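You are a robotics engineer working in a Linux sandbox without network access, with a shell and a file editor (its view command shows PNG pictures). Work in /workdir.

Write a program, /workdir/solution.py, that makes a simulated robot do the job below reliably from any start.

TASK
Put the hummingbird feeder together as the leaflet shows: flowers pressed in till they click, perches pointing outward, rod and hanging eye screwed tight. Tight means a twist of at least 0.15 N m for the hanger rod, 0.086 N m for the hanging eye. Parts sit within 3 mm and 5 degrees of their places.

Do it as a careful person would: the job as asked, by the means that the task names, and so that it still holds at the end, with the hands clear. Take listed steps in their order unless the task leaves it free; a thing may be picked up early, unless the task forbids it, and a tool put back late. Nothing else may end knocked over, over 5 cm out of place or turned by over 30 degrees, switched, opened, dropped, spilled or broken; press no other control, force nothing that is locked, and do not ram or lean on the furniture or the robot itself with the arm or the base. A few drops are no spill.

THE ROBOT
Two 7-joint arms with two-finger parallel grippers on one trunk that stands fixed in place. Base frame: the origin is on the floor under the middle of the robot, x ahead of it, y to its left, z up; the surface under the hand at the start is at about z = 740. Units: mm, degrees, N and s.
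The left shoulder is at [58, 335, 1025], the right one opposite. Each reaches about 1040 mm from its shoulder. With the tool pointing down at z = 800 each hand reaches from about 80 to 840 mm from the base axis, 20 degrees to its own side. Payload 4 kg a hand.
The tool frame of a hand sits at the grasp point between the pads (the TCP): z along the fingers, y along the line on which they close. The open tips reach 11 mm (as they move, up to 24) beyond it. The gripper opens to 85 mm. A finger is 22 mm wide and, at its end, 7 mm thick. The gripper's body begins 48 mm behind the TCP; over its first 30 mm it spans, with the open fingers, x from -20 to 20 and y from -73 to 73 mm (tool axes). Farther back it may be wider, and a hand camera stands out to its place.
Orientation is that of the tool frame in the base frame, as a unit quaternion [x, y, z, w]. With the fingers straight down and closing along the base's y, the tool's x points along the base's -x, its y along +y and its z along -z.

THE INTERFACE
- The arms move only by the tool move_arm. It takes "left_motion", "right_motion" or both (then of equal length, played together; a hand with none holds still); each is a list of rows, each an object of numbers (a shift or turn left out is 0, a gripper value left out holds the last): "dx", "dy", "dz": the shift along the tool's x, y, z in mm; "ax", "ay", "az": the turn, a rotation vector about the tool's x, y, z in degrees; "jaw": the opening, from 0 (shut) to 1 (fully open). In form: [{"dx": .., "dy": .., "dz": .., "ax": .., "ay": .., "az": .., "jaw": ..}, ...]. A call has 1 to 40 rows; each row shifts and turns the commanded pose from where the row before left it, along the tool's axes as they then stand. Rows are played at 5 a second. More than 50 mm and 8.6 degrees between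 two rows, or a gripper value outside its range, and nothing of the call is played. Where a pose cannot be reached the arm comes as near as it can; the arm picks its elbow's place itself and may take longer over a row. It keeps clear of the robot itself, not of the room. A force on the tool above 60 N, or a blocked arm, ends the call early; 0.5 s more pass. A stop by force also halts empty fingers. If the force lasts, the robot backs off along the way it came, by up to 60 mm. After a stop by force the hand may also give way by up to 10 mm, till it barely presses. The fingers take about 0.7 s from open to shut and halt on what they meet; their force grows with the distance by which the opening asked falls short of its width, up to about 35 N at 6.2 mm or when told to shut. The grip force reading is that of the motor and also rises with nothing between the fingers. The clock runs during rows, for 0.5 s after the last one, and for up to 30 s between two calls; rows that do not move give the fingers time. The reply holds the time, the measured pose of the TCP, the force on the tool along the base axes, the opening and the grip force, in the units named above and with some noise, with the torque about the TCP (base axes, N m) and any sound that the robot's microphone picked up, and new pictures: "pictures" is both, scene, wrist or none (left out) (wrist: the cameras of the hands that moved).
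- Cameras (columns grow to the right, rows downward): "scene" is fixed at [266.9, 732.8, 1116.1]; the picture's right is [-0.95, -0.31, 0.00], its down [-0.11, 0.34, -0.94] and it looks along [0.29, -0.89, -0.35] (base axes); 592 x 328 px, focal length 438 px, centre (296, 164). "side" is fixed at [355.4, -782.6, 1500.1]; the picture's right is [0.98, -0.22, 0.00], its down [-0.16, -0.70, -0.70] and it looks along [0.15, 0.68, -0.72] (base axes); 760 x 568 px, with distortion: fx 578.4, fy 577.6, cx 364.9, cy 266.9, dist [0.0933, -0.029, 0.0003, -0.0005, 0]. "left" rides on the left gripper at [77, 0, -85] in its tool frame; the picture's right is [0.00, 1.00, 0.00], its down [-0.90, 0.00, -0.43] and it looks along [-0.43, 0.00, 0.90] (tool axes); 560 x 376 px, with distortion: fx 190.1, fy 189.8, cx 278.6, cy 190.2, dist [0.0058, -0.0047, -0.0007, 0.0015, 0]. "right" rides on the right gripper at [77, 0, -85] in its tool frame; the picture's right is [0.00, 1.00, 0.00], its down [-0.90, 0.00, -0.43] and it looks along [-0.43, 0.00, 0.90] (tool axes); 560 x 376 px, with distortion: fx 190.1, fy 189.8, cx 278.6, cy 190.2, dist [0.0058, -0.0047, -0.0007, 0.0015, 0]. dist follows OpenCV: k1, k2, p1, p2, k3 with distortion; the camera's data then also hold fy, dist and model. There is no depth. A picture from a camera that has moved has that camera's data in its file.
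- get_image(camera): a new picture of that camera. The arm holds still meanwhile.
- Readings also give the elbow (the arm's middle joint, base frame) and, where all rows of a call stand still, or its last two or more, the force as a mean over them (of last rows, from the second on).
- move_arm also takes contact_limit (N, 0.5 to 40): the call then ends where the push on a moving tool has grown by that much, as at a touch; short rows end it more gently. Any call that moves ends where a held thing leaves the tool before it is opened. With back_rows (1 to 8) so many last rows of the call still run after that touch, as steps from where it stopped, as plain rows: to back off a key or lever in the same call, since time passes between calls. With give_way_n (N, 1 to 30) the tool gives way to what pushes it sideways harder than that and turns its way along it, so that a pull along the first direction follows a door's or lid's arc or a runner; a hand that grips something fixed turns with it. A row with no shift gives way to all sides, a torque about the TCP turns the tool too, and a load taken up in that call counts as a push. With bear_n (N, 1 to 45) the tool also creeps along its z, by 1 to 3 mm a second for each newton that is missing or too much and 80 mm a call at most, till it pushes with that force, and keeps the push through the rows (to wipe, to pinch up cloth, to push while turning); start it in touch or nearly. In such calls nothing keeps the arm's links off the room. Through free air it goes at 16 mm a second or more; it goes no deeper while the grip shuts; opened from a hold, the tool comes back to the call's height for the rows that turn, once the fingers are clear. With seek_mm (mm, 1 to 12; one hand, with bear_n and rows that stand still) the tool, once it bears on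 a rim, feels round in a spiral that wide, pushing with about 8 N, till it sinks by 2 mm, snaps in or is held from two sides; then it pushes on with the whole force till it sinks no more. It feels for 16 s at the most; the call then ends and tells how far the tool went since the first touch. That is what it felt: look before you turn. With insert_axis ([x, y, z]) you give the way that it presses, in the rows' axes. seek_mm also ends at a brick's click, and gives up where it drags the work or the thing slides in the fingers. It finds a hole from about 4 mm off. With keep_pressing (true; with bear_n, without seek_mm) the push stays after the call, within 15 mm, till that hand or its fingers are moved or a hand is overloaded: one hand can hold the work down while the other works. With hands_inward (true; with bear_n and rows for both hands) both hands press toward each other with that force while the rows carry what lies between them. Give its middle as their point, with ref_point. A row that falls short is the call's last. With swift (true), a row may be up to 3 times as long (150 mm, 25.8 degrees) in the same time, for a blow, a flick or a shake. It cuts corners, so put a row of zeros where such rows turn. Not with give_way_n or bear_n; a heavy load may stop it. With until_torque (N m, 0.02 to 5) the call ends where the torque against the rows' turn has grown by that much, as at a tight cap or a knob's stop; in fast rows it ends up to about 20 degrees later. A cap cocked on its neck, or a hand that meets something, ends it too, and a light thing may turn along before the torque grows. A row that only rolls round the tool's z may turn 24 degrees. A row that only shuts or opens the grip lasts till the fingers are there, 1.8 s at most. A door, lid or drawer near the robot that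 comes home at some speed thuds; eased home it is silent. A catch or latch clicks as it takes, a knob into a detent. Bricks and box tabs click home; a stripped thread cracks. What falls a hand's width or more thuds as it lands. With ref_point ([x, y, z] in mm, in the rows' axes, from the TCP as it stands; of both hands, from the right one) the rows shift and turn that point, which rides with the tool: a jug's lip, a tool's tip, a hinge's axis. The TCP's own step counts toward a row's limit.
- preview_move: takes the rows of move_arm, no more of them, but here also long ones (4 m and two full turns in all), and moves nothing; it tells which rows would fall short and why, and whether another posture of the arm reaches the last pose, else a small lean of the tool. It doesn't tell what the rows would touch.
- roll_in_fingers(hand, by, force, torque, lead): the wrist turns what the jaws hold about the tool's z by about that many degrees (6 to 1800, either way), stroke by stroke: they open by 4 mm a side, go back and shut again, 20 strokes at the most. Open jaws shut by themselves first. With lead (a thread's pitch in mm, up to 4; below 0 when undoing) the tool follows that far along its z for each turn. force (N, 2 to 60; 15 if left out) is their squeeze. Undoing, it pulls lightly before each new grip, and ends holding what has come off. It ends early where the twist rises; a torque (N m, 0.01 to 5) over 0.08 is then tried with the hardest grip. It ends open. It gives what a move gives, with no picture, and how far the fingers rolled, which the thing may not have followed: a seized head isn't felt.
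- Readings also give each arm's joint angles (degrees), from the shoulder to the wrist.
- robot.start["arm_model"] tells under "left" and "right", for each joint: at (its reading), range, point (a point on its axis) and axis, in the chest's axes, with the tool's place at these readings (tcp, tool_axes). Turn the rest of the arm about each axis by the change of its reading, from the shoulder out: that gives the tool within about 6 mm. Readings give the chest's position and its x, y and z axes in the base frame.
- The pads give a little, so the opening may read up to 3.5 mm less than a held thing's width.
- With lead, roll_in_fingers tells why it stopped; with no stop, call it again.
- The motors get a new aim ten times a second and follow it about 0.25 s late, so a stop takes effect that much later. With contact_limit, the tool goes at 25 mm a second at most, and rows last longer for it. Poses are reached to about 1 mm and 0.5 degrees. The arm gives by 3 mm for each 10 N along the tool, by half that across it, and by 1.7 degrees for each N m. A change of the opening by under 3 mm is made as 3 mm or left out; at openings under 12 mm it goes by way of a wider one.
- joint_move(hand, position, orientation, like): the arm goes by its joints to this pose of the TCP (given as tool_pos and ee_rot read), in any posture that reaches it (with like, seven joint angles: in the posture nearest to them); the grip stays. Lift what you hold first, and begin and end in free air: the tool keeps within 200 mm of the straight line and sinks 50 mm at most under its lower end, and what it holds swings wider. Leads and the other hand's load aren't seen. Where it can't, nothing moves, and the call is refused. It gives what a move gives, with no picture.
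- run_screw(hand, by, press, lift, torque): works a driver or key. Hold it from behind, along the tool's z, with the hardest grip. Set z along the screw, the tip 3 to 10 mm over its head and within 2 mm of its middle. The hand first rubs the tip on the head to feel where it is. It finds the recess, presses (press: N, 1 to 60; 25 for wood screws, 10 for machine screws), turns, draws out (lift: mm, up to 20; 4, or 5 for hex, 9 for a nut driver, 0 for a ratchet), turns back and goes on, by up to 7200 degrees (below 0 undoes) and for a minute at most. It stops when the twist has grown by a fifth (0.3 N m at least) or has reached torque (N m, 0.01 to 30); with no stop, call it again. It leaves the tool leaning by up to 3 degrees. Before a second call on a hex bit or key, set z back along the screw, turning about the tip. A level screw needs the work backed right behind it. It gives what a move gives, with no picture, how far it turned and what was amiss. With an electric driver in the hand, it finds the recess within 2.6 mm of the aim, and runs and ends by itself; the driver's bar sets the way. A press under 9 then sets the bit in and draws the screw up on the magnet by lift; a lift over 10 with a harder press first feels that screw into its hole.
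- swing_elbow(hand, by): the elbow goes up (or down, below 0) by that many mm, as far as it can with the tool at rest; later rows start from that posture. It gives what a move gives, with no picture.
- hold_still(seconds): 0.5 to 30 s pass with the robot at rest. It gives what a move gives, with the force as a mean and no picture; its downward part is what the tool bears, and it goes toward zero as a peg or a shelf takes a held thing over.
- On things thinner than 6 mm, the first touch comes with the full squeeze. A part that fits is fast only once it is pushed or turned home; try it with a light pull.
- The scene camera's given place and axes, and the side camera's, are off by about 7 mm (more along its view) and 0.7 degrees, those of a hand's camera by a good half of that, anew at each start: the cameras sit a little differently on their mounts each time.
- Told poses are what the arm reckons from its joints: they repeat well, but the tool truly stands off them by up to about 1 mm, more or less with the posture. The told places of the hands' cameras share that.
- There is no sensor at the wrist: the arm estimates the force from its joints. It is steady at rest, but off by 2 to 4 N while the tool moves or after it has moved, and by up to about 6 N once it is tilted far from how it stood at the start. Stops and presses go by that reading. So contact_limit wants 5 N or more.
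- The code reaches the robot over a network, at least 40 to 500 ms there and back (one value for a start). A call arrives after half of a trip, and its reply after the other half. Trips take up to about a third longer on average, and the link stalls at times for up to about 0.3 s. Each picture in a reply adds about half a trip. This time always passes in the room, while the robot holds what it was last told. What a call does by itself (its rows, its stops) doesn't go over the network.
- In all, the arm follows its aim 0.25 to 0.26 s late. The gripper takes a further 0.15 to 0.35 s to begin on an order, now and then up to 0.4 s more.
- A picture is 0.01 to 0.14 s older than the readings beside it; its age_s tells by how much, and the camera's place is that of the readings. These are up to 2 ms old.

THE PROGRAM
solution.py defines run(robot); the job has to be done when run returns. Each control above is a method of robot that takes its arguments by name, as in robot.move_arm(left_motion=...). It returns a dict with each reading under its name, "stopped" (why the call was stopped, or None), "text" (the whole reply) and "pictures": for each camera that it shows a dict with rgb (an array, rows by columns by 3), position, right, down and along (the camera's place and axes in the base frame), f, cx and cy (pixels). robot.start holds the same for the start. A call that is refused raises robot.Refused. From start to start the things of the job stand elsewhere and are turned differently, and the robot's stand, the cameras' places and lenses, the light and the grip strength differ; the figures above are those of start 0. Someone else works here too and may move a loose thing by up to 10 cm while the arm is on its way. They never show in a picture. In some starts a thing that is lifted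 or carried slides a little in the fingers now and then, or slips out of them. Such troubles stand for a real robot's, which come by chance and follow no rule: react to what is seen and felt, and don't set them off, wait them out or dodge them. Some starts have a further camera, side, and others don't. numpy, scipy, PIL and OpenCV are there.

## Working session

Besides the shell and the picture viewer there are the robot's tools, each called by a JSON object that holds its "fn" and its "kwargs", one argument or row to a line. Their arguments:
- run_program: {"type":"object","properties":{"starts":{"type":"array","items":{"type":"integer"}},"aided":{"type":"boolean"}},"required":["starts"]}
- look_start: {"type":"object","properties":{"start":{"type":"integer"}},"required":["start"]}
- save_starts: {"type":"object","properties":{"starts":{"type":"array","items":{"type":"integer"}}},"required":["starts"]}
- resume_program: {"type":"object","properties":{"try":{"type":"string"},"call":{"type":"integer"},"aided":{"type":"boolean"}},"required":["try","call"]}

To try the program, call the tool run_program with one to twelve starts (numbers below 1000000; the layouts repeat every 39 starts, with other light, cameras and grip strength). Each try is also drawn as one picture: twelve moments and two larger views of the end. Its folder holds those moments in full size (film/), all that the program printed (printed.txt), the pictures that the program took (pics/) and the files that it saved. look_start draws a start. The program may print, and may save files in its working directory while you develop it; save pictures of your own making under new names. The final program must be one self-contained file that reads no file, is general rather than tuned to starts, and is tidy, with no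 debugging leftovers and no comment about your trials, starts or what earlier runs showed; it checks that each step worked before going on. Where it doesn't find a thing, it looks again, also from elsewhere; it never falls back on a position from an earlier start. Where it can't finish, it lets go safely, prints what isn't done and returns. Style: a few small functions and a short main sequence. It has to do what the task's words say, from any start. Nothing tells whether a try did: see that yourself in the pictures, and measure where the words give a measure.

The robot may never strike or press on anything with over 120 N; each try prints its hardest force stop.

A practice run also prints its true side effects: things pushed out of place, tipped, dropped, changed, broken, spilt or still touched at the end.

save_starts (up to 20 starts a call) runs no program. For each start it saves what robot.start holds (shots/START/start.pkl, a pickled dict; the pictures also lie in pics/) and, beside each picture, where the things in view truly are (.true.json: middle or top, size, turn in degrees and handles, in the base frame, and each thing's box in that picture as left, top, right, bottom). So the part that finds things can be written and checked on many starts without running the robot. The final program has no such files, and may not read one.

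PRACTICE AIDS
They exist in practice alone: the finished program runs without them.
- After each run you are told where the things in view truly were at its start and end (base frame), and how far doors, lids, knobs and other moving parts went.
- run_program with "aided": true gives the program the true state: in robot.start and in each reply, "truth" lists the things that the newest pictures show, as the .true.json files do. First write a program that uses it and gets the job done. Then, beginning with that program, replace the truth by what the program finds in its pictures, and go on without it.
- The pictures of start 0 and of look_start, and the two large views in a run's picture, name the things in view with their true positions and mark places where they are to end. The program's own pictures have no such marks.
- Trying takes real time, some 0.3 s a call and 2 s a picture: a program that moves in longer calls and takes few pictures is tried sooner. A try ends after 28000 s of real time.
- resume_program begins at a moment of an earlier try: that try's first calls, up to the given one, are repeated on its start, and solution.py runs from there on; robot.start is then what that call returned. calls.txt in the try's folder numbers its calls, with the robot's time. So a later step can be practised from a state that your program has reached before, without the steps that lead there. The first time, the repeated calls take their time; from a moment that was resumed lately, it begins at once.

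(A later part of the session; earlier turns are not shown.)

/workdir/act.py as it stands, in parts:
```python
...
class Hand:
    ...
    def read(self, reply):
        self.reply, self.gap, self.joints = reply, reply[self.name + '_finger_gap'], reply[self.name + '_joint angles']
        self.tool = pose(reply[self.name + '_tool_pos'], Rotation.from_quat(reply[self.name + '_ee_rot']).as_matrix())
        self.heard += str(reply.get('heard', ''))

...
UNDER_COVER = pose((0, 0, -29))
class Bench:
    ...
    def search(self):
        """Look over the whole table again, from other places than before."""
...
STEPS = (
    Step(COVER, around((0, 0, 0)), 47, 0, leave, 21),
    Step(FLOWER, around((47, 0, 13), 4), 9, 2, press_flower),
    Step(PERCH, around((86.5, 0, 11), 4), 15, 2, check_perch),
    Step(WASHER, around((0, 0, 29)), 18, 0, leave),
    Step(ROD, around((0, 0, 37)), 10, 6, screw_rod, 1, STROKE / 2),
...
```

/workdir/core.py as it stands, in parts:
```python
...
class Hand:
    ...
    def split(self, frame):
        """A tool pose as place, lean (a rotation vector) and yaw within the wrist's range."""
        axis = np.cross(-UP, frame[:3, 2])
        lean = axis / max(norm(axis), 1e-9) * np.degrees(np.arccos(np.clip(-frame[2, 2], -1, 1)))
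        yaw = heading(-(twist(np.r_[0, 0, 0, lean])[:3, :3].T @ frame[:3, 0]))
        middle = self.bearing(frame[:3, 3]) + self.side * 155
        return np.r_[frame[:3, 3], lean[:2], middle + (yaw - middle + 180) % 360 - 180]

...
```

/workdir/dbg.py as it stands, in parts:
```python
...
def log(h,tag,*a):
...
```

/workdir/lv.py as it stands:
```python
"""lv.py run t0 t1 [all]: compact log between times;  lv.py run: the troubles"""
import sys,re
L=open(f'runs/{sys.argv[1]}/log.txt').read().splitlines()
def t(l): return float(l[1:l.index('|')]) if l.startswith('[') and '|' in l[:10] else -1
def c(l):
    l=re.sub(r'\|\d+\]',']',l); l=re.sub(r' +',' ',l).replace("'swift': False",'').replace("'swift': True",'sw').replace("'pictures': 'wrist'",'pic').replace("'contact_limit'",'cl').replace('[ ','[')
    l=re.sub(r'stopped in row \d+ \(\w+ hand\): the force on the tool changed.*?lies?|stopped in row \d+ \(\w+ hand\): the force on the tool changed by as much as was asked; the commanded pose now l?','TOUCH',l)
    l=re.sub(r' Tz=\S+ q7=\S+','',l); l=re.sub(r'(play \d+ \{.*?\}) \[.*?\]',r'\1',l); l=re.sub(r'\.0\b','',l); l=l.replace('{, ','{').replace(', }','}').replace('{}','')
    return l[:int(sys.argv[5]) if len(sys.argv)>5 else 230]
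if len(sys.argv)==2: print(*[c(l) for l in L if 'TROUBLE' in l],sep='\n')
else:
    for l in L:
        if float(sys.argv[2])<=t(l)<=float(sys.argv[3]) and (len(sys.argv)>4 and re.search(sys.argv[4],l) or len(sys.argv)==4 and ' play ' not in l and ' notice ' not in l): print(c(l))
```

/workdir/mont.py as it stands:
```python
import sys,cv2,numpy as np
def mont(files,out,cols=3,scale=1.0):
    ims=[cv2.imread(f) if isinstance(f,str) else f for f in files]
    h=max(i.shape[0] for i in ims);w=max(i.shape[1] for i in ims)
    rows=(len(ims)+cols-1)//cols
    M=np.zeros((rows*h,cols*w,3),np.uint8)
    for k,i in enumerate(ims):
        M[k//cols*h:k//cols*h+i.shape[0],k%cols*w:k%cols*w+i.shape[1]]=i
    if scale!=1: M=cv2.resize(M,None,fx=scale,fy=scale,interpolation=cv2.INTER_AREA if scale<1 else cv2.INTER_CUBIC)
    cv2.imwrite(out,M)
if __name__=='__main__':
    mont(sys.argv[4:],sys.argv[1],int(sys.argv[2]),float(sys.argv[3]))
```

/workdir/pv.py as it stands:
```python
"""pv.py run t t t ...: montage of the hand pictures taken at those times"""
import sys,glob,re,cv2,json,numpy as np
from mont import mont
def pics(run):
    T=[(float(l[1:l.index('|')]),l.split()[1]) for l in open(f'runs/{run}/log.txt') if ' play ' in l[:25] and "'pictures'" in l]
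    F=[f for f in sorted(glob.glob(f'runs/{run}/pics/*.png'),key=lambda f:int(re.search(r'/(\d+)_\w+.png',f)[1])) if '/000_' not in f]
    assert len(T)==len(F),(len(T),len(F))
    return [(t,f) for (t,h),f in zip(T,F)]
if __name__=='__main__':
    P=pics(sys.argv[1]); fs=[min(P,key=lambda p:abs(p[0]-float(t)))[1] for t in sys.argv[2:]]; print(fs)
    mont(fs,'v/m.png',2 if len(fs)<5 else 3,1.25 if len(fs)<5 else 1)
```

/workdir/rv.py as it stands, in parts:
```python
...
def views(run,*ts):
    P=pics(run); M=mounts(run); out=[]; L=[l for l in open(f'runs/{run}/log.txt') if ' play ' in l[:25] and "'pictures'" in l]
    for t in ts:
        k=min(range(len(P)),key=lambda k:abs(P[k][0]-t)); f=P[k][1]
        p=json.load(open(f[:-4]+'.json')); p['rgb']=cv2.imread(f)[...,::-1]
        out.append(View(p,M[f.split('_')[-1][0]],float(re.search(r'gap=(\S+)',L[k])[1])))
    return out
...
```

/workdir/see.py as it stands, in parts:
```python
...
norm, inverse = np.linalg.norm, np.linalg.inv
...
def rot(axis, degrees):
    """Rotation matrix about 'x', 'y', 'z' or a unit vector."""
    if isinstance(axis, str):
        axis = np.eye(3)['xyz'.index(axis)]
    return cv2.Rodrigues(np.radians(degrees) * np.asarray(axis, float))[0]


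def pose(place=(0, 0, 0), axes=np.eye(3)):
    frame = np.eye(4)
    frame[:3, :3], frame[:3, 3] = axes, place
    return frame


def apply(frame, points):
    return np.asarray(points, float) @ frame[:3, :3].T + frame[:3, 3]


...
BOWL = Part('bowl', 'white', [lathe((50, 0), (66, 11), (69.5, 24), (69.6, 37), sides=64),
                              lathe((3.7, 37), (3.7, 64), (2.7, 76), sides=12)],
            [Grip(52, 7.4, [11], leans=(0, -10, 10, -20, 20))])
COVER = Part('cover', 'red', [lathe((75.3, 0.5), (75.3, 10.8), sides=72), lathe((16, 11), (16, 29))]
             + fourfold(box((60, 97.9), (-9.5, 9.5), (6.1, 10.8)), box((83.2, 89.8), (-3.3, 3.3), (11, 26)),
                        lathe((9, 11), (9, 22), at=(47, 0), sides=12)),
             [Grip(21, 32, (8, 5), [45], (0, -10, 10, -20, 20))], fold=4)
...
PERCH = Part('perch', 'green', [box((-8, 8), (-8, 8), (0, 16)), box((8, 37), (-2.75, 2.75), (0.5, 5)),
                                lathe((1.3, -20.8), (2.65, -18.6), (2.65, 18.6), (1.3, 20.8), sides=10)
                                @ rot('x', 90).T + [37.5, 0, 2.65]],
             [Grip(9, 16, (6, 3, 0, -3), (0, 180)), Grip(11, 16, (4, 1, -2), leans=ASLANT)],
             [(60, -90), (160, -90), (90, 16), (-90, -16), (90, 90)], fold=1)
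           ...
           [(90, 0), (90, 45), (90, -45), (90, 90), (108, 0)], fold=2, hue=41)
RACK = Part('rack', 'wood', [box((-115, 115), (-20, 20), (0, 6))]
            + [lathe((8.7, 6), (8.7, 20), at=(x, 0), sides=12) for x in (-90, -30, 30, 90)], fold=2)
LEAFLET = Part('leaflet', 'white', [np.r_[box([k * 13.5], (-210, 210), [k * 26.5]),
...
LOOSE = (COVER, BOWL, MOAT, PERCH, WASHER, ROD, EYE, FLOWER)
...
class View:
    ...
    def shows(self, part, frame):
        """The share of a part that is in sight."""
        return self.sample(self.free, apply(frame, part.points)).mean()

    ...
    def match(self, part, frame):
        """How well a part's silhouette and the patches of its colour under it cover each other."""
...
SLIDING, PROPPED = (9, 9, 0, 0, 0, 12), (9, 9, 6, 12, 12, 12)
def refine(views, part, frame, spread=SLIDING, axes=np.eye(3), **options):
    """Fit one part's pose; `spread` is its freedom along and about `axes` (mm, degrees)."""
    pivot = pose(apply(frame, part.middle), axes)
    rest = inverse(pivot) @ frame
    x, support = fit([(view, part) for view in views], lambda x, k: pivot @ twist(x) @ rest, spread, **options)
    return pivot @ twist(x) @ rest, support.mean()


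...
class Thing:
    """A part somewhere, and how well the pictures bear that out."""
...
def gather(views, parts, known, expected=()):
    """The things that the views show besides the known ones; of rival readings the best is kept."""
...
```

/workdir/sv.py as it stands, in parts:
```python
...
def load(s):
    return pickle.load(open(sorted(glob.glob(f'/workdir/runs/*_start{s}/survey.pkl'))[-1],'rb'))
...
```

View /workdir/v/m.png

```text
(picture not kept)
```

```bash
cd /workdir; cat > ds.py <<'E'
"""close looks with truths, from logs"""
import re,glob,numpy as np
def looks(pattern):
    out=[]
    for f in sorted(glob.glob(f'runs/{pattern}/log.txt')):
        run=f.split('/')[1]; L=open(f).read().splitlines(); feeder=rack=None; pics=[]; fresh=False
        for l in L:
            m=re.match(r'\[([\d.]+)\|\d+\] (\w) (\w+) (.*)',l)
            if not m: continue
            t=float(m[1]); s=m[4]
            if m[3]=='play':
                if "'pictures'" in s: pics.append(t)
                else: pics=[]
            if m[3]=='refit': g=re.search(r'\] [\d.]+ \[(.*?)\] (\S+)',s); feeder=[*map(float,g[1].split()),float(g[2])]
            if m[3]=='notice':
                g=re.search(r'rack\[(.*?)\] y(\S+)',s); rack=g and [*map(float,g[1].split())][:2]+[float(g[2])]
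                fresh=pics[:] if len(pics)<=3 and last=='plan' else False; pics=[]
            if m[3]=='plan':
                g=re.search(r' (\w+)\[(.*?)\] y(\S+) t(\d+) s(\S+) .*MID \[(.*?)\] TRUTH (.*)',s)
                if fresh and g and eval(g[7]):
                    mid=np.array(g[6].split(),float); tr=min(eval(g[7]),key=lambda x:np.linalg.norm(x[0]-mid))
                    out.append(dict(run=run,t=t,pics=fresh,part=g[1],tilt=int(g[4]),score=float(g[5]),mid=mid,true=np.array(tr[0],float),ttilt=tr[2],feeder=feeder,rack=rack))
                fresh=False; pics=[]
            if m[3] not in('play','joints','swung','unflipped','notice'): last=m[3]
    return out
if __name__=='__main__':
    import sys
    D=looks(sys.argv[1]); print(len(D))
    for d in D:
        e=np.linalg.norm(d['mid']-d['true']); lim={'perch':19,'eye':30}.get(d['part'],3.5)
        if abs(d['tilt']-d['ttilt'])>8 or e>lim or (d['ttilt']>5 and d['part']!='eye') or d['score']<.62: print(d['run'][4:],d['t'],d['part'],'tilt',d['tilt'],d['ttilt'],'err',round(e,1),'s',d['score'],d['true'],'BAD'*bool(abs(d['tilt']-d['ttilt'])>12 or e>lim))
E
python ds.py '025*'; grep -h " held " runs/025*/log.txt | python -c "
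import sys,re,collections,numpy as np
D=collections.defaultdict(list)
for l in sys.stdin:
    p=l.split(); D[p[3]].append([float(x) for x in p[4:8]]+[float(x) for x in re.search(r'\] \w held.*?\[(.*?)\]',l)[1].split()])
np.set_printoptions(precision=2,suppress=True,linewidth=170)
for k,v in D.items():
    v=np.array(v); print(k,len(v),'match',np.sort(v[:,0])[:5],np.median(v[:,0]),'supp',np.sort(v[:,2])[:5],np.median(v[:,2]),'shows',v[:,3].min())
"
```

```text
177
start18 234.3 flower tilt 0 50 err 5.4 s 0.68 [ 551. -281.  756.] BAD
start18 259.6 flower tilt 50 50 err 1.0 s 0.67 [ 554. -281.  756.] 
start21 250.5 flower tilt 90 90 err 1.0 s 0.79 [ 467. -182.  753.] 
start21 282.6 flower tilt 50 49 err 2.2 s 0.6 [505. -25. 789.] 
start21 325.6 flower tilt 170 180 err 4.1 s 0.69 [676. -78. 750.] BAD
start21 365.9 flower tilt 180 180 err 3.6 s 0.85 [759. -66. 750.] BAD
start21 411.3 flower tilt 180 180 err 1.4 s 0.78 [570. 120. 750.] 
start21 439.0 flower tilt 90 90 err 2.2 s 0.76 [520. 260. 753.] 
start21 472.6 flower tilt 180 180 err 1.4 s 0.85 [624. 165. 750.] 
start21 504.0 flower tilt 90 90 err 2.0 s 0.76 [479. 161. 753.] 
start23 273.6 flower tilt 50 49 err 2.0 s 0.76 [713. 254. 749.] 
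start26 207.0 flower tilt 50 49 err 1.4 s 0.76 [ 610. -120.  749.] 
start26 433.5 flower tilt 0 49 err 5.2 s 0.7 [503. -88. 749.] BAD
start26 467.7 flower tilt 0 49 err 9.3 s 0.7 [509. -89. 749.] BAD
start26 500.4 flower tilt 0 50 err 6.0 s 0.7 [506. -87. 748.] BAD
start26 533.5 flower tilt 0 50 err 2.4 s 0.7 [503. -82. 748.] BAD
start26 565.4 flower tilt 0 50 err 3.0 s 0.7 [504. -82. 748.] BAD
start26 597.5 flower tilt 0 50 err 3.5 s 0.7 [504. -81. 748.] BAD
start27 269.4 flower tilt 180 180 err 1.0 s 0.86 [342.   9. 750.] 
start27 298.0 flower tilt 90 90 err 1.4 s 0.85 [ 350. -140.  753.] 
start28 261.1 flower tilt 90 90 err 1.0 s 0.7 [ 422. -339.  753.] 
start28 363.9 flower tilt 90 90 err 0.0 s 0.81 [677. 526. 753.] 
start29 270.6 flower tilt 180 180 err 1.4 s 0.88 [ 510. -151.  750.] 
start29 301.7 flower tilt 90 90 err 0.0 s 0.85 [ 450. -321.  753.] 
start30 270.9 flower tilt 50 49 err 1.0 s 0.89 [ 358. -239.  749.] 
start31 742.4 flower tilt 0 50 err 5.4 s 0.73 [370. -96. 788.] BAD
start32 269.1 flower tilt 180 180 err 2.2 s 0.81 [381. 105. 790.] 
start32 299.7 flower tilt 90 90 err 2.0 s 0.9 [602. 141. 753.] 
start32 479.6 perch tilt 160 161 err 15.3 s 0.82 [487. -73. 745.] 
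start32 519.3 perch tilt 160 161 err 15.8 s 0.8 [ 400. -185.  745.] 
start38 221.3 flower tilt 50 50 err 1.7 s 0.85 [ 478. -255.  748.] Traceback (most recent call last):
  File "<string>", line 5, in <module>
    p=l.split(); D[p[3]].append([float(x) for x in p[4:8]]+[float(x) for x in re.search(r'\] \w held.*?\[(.*?)\]',l)[1].split()])
                                 ~~~~~^^^
ValueError: could not convert string to float: "{'swift':"
```

```bash
cd /workdir; grep -h "\] . held " runs/025*/log.txt | python -c "
import sys,re,collections,numpy as np
D=collections.defaultdict(list)
for l in sys.stdin:
    p=l.split(); D[p[3]].append([float(x) for x in p[4:8]]+[float(x) for x in re.search(r'\] \w held.*?\[(.*?)\]',l)[1].split()])
np.set_printoptions(precision=2,suppress=True,linewidth=170)
for k,v in D.items():
    v=np.array(v); print(k,len(v),'match',np.sort(v[:,0])[:5],np.median(v[:,0]),'supp',np.sort(v[:,2])[:5],np.median(v[:,2]),'shows',v[:,3].min())
"
sed -i "s/box((-115, 115), (-20, 20), (0, 6))/box((-115, 115), (-20, 20), (0, 8))/; s/lathe((8.7, 6), (8.7, 20), at=(x, 0)/lathe((8.7, 8), (8.7, 20), at=(x, 0)/" see.py
cat > t18.py <<'E'
"""candidates with score parts for the close looks -> pickle"""
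from rv import *
from ds import looks
import sys,see,pickle
from multiprocessing import Pool
PART={p.name:p for p in LOOSE}
def known(d,V):
    K=[Thing(RACK,pose((*d['rack'][:2],740),rot('z',d['rack'][2])))] if d['rack'] else []
    if d['feeder'] and d['part']!='cover':
        F=pose((*d['feeder'][:2],769),rot('z',d['feeder'][2])); K+=[Thing(BOWL,F@UNDER_COVER),Thing(COVER,F)]
        for st in STEPS[1:3]:
          for s in st.seats:
            th=Thing(st.part,F@s)
            if norm(th.middle-d['true'])>20 and max(v.match(st.part,th.frame) for v in V)>.4: K.append(th)
    return K
def one(d):
    V=views(d['run'],*d['pics'][::-1]); part=PART[d['part']]; K=known(d,V); R=[]; c0=see.confirm
    def conf(vs,guess,spread=SLIDING):
        if norm(guess.middle-d['true'])>45: return Thing(guess.part,guess.frame,0)
        r=c0(vs,guess,spread); vs=[v for v in vs if v.shows(r.part,r.frame)>.6]
        if vs:
            R.append(dict(part=r.part.name,frame=r.frame,mid=r.middle if r.part is not PERCH else apply(r.frame,(16,0,8)),prop=spread is PROPPED,old=r.score,m=[v.match(r.part,r.frame) for v in vs],
                      s=[refine([v],r.part,r.frame,(1e-3,0,0,0,0,0),spans=[1.5])[1] for v in vs]))
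        return r
    see.confirm=conf
    gather(V,[p for p in LOOSE if p.colour==part.colour and p not in(COVER,BOWL) or p is part],K); see.confirm=c0
    return dict(d,R=R)
if __name__=='__main__':
    D=[d for d in looks(sys.argv[1]) if d['part'] not in('cover','bowl')]
    with Pool(2) as p: out=p.map(one,D,4)
    pickle.dump(out,open('v/cand.pkl','wb'))
E
time OMP_NUM_THREADS=1 python t18.py '025*'
```

```text
cover 12 match [0.87 0.94 0.96 0.96 0.97] 0.97 supp [0.59 0.66 0.87 0.9  0.91] 0.9299999999999999 shows 0.57
flower 41 match [0.42 0.43 0.44 0.46 0.47] 0.69 supp [0.53 0.64 0.68 0.74 0.8 ] 0.9 shows 0.73
perch 27 match [0.23 0.23 0.29 0.32 0.35] 0.66 supp [0.1  0.42 0.54 0.58 0.71] 0.9 shows 0.14
washer 6 match [0.36 0.37 0.38 0.38 0.43] 0.38 supp [0.28 0.37 0.55 0.72 0.75] 0.635 shows 0.52
rod 6 match [0.34 0.37 0.43 0.5  0.51] 0.46499999999999997 supp [0.55 0.64 0.66 0.7  0.76] 0.6799999999999999 shows 0.63
moat 6 match [0.43 0.44 0.45 0.45 0.5 ] 0.45 supp [0.66 0.75 0.76 0.8  0.87] 0.78 shows 0.8
eye 5 match [0.5  0.53 0.57 0.64 0.66] 0.57 supp [0.65 0.71 0.79 0.83 0.85] 0.79 shows 0.1
real	1m43.612s
user	3m5.973s
sys	0m3.719s
```

```bash
cd /workdir; cat > t19.py <<'E'
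import pickle,numpy as np
D=pickle.load(open('v/cand.pkl','rb'))
def tilt(r): return np.degrees(np.arccos(np.clip(r['frame'][2,2],-1,1)))
def ok(d,r):
    if r['part']!=d['part']: return False
    return abs(tilt(r)-d['ttilt'])<10 and np.linalg.norm(r['mid']-d['true'])<{'eye':5,'perch':5 if d['ttilt']<5 else 12}.get(d['part'],3.6)
def ev(name,f):
    M=[];S=[]
    for d in D:
        R=[r for r in d['R'] if np.linalg.norm(r['mid']-d['true'])<20]
        g=[f(r) for r in R if ok(d,r)]; b=[f(r) for r in R if not ok(d,r) and (r['part']!=d['part'] or abs(tilt(r)-d['ttilt'])>15)]
        if not g: 
            if name=='old': print('no good',d['run'],d['t'],d['part'],d['ttilt'])
            continue
        M.append((round(max(g)-max(b+[0]),2),d['run'][9:],d['t'],d['part'][:2])); S.append(max(g))
    M.sort(); print(name,[f'{m[0]}:{m[1]}/{m[2]:.0f}{m[3]}' for m in M[:9]],'median',np.median([m[0] for m in M]),'scores',np.percentile(S,[0,5,50]).round(2))
up=lambda r: r['frame'][2,2]>.99
ev('old',lambda r:r['old'])
for b,p in((.04,.07),(.02,.05),(0,.05),(0,.03)):
  ev(f'mean .5 {b} {p}',lambda r:np.mean(r['m'])*(.5+.5*np.mean(r['s']))+b*up(r)-p*r['prop'])
  ev(f'mean 0 {b} {p}',lambda r:np.mean(r['m'])*np.mean(r['s'])+b*up(r)-p*r['prop'])
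  ev(f'sqrt {b} {p}',lambda r:np.sqrt(np.mean(r['m']))*np.mean(r['s'])+b*up(r)-p*r['prop'])
  ev(f'med0 {b} {p}',lambda r:np.median(r['m'])*np.mean(r['s'])+b*up(r)-p*r['prop'])
E
python t19.py
```

```text
no good 025_start26 433.5 flower 49
no good 025_start26 565.4 flower 50
no good 025_start26 597.5 flower 50
no good 025_start32 421.1 perch 0
old ['-0.05:26/534fl', '-0.02:26/468fl', '0.05:26/500fl', '0.07:23/126fl', '0.07:30/195fl', '0.07:32/480pe', '0.08:21/283fl', '0.08:31/742fl', '0.08:38/622mo'] median 0.21 scores [0.39 0.69 0.87]
mean .5 0.04 0.07 ['-0.04:26/534fl', '0.05:26/468fl', '0.06:26/500fl', '0.07:31/742fl', '0.07:38/622mo', '0.08:30/195fl', '0.08:32/480pe', '0.09:27/798mo', '0.1:21/283fl'] median 0.23 scores [0.31 0.66 0.87]
mean 0 0.04 0.07 ['-0.03:26/534fl', '0.09:31/742fl', '0.09:38/622mo', '0.11:26/500fl', '0.12:26/468fl', '0.12:27/798mo', '0.13:30/195fl', '0.13:32/449pe', '0.13:32/480pe'] median 0.33 scores [0.14 0.6  0.85]
sqrt 0.04 0.07 ['-0.03:26/534fl', '0.09:31/742fl', '0.09:38/622mo', '0.11:27/798mo', '0.12:32/480pe', '0.13:26/500fl', '0.13:32/449pe', '0.14:23/126fl', '0.14:25/344pe'] median 0.33 scores [0.21 0.73 0.92]
med0 0.04 0.07 ['-0.04:26/534fl', '0.08:26/468fl', '0.09:31/742fl', '0.09:38/622mo', '0.1:23/126fl', '0.11:26/500fl', '0.12:27/798mo', '0.12:32/480pe', '0.13:30/195fl'] median 0.33 scores [0.18 0.63 0.85]
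mean .5 0.02 0.05 ['-0.04:26/534fl', '0.05:26/468fl', '0.05:38/622mo', '0.06:26/500fl', '0.06:30/195fl', '0.07:27/798mo', '0.07:31/742fl', '0.08:23/126fl', '0.08:32/449pe'] median 0.21 scores [0.31 0.64 0.85]
mean 0 0.02 0.05 ['-0.03:26/534fl', '0.07:31/742fl', '0.07:38/622mo', '0.1:21/218fl', '0.1:23/126fl', '0.1:26/500fl', '0.1:27/798mo', '0.11:21/145fl', '0.11:30/195fl'] median 0.31 scores [0.14 0.59 0.83]
sqrt 0.02 0.05 ['-0.03:26/534fl', '0.07:31/742fl', '0.07:38/622mo', '0.09:27/798mo', '0.1:23/126fl', '0.11:21/145fl', '0.11:21/218fl', '0.11:26/500fl', '0.11:32/449pe'] median 0.31 scores [0.21 0.72 0.9 ]
med0 0.02 0.05 ['-0.04:26/534fl', '0.07:31/742fl', '0.07:38/622mo', '0.08:23/126fl', '0.08:26/468fl', '0.09:26/500fl', '0.1:21/218fl', '0.1:27/798mo', '0.11:21/145fl'] median 0.32 scores [0.18 0.61 0.83]
mean .5 0 0.05 ['-0.04:26/534fl', '0.03:38/622mo', '0.04:30/195fl', '0.05:26/468fl', '0.05:27/798mo', '0.06:23/126fl', '0.06:26/500fl', '0.06:32/449pe', '0.07:21/118fl'] median 0.19 scores [0.31 0.62 0.84]
mean 0 0 0.05 ['-0.03:26/534fl', '0.05:38/622mo', '0.07:31/742fl', '0.08:21/218fl', '0.08:23/126fl', '0.08:27/798mo', '0.09:21/145fl', '0.09:30/195fl', '0.09:32/449pe'] median 0.3 scores [0.14 0.58 0.82]
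sqrt 0 0.05 ['-0.03:26/534fl', '0.05:38/622mo', '0.07:27/798mo', '0.07:31/742fl', '0.08:23/126fl', '0.09:21/145fl', '0.09:21/218fl', '0.09:32/449pe', '0.1:21/118fl'] median 0.3 scores [0.21 0.7  0.89]
med0 0 0.05 ['-0.04:26/534fl', '0.05:38/622mo', '0.06:23/126fl', '0.07:31/742fl', '0.08:21/218fl', '0.08:26/468fl', '0.08:27/798mo', '0.09:21/145fl', '0.09:26/500fl'] median 0.3 scores [0.18 0.59 0.82]
mean .5 0 0.03 ['-0.04:26/534fl', '0.03:38/622mo', '0.04:23/126fl', '0.04:30/195fl', '0.05:21/118fl', '0.05:21/145fl', '0.05:21/218fl', '0.05:26/468fl', '0.05:27/798mo'] median 0.19 scores [0.31 0.62 0.84]
mean 0 0 0.03 ['-0.03:26/534fl', '0.05:31/742fl', '0.05:38/622mo', '0.06:21/218fl', '0.06:23/126fl', '0.07:21/145fl', '0.08:21/118fl', '0.08:26/500fl', '0.08:27/798mo'] median 0.3 scores [0.14 0.58 0.82]
sqrt 0 0.03 ['-0.03:26/534fl', '0.05:31/742fl', '0.05:38/622mo', '0.06:23/126fl', '0.07:21/145fl', '0.07:21/218fl', '0.07:27/798mo', '0.08:21/118fl', '0.09:26/500fl'] median 0.29 scores [0.21 0.7  0.89]
med0 0 0.03 ['-0.04:26/534fl', '0.04:23/126fl', '0.05:31/742fl', '0.05:38/622mo', '0.06:21/218fl', '0.07:21/145fl', '0.07:26/500fl', '0.08:26/468fl', '0.08:27/798mo'] median 0.3 scores [0.18 0.59 0.82]
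```

```bash
cd /workdir; n(){ grep " notice " runs/025_start$1/log.txt | awk -F'[[|]' -v a=$2 -v b=$3 '$2>=a && $2<=b' | sed 's/\] \[leaflet.*//; s/  */ /g' | python -c "
import sys,re
for l in sys.stdin: print(l.split(']')[0],re.findall(r'(?:$4)\[.*?s[\d.]+',l))"; }; echo 18; n 18 275 500 "flower|rod|eye"; echo 23; n 23 300 520 flower; echo 27; n 27 900 1060 "eye|flower"; python lv.py 025_start27 0 2000 "site| plan .*(eye|None)" | head -5; echo 28; n 28 480 640 perch; echo 31; n 31 150 360 flower; python pv.py 025_start28 >/dev/null 2>&1; python mont.py v/m.png 3 1 $(for s in 18 23 26 27 28 31; do ls runs/025_start$s/film/* | tail -1; done)
```

```text
18
[279.4|752 ['rod[586.7 352.8 740. ] y16 t0 s0.85', 'eye[651.4 -85.2 751.7] y108 t90 s0.79']
[321.8|888 ['rod[586.6 352.8 740. ] y1 t0 s0.70', 'eye[652. -86.4 751.7] y109 t90 s0.74']
[341.9|929 ['rod[586.6 352.8 740. ] y1 t0 s0.70', 'eye[652. -86.4 751.7] y109 t90 s0.74']
[382.3|1039 ['rod[586.8 352.5 740. ] y4 t0 s0.74', 'flower[648.2 -74. 752.7] y52 t90 s0.64']
[403.9|1088 ['rod[586.8 352.5 740. ] y4 t0 s0.74', 'eye[651.9 -86.4 751.7] y109 t90 s0.68', 'flower[564.1 363.1 742.4] y-10 t50 s0.64']
[432.1|1180 ['rod[586.8 352.5 740. ] y4 t0 s0.74', 'flower[564.1 363.1 742.4] y-10 t50 s0.64', 'eye[652.2 -86.6 751.7] y109 t90 s0.81']
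[493.7|1371 ['rod[586.8 352.7 740. ] y2 t0 s0.70', 'eye[652. -86.3 751.7] y109 t90 s0.76']
23
[315.2|819 []
[362.1|980 ['flower[561.3 -56.1 759.8] y3 t180 s0.80']
[402.9|1065 []
[443.9|1193 []
[471.1|1260 []
[511.3|1403 []
27
[927.3|2807 ['eye[411.7 3.2 751.7] y74 t90 s0.73']
[950.8|2849 ['eye[411.7 3.2 751.7] y74 t90 s0.73']
[997.8|2956 ['eye[411.6 3.1 751.7] y73 t90 s0.57']
[1016.4|2991 ['eye[411.6 3.1 751.7] y73 t90 s0.57']
[44.2] r site [628.53 8.26 740. ] 67.60 [340. 120. 740.] 123.98
[98] r site [338.59 123.24 740. ] 130.21 [338.59 123.24 740. ] 130.21
[815.4] l plan None
[862.3] r plan None
[881.9] r plan None
28
[501.5|1338 ['perch[ 523.2 -605.9 740. ] y-12 t0 s0.88']
[522.1|1395 []
[566.0|1508 []
[579.5|1530 []
[621.9|1623 []
[631.9|1641 []
31
[161.2|392 ['flower[ 647.6 -524.7 740. ] y0 t0 s0.89', 'flower[ 641.5 -404.6 740. ] y-13 t0 s0.92']
[169.1|424 ['flower[ 648.1 -524.9 740. ] y-1 t0 s0.75', 'flower[ 641.3 -404.2 740. ] y-4 t0 s0.85']
[201.3|532 ['flower[ 648.3 -524.9 740. ] y-3 t0 s0.81']
[259.1|758 ['flower[367.3 -87.2 782.2] y9 t50 s0.61']
[294.3|850 ['flower[367.3 -87.2 782.2] y9 t50 s0.61']
[349.1|1040 ['flower[368.4 -87.8 782.2] y6 t50 s0.71']
```

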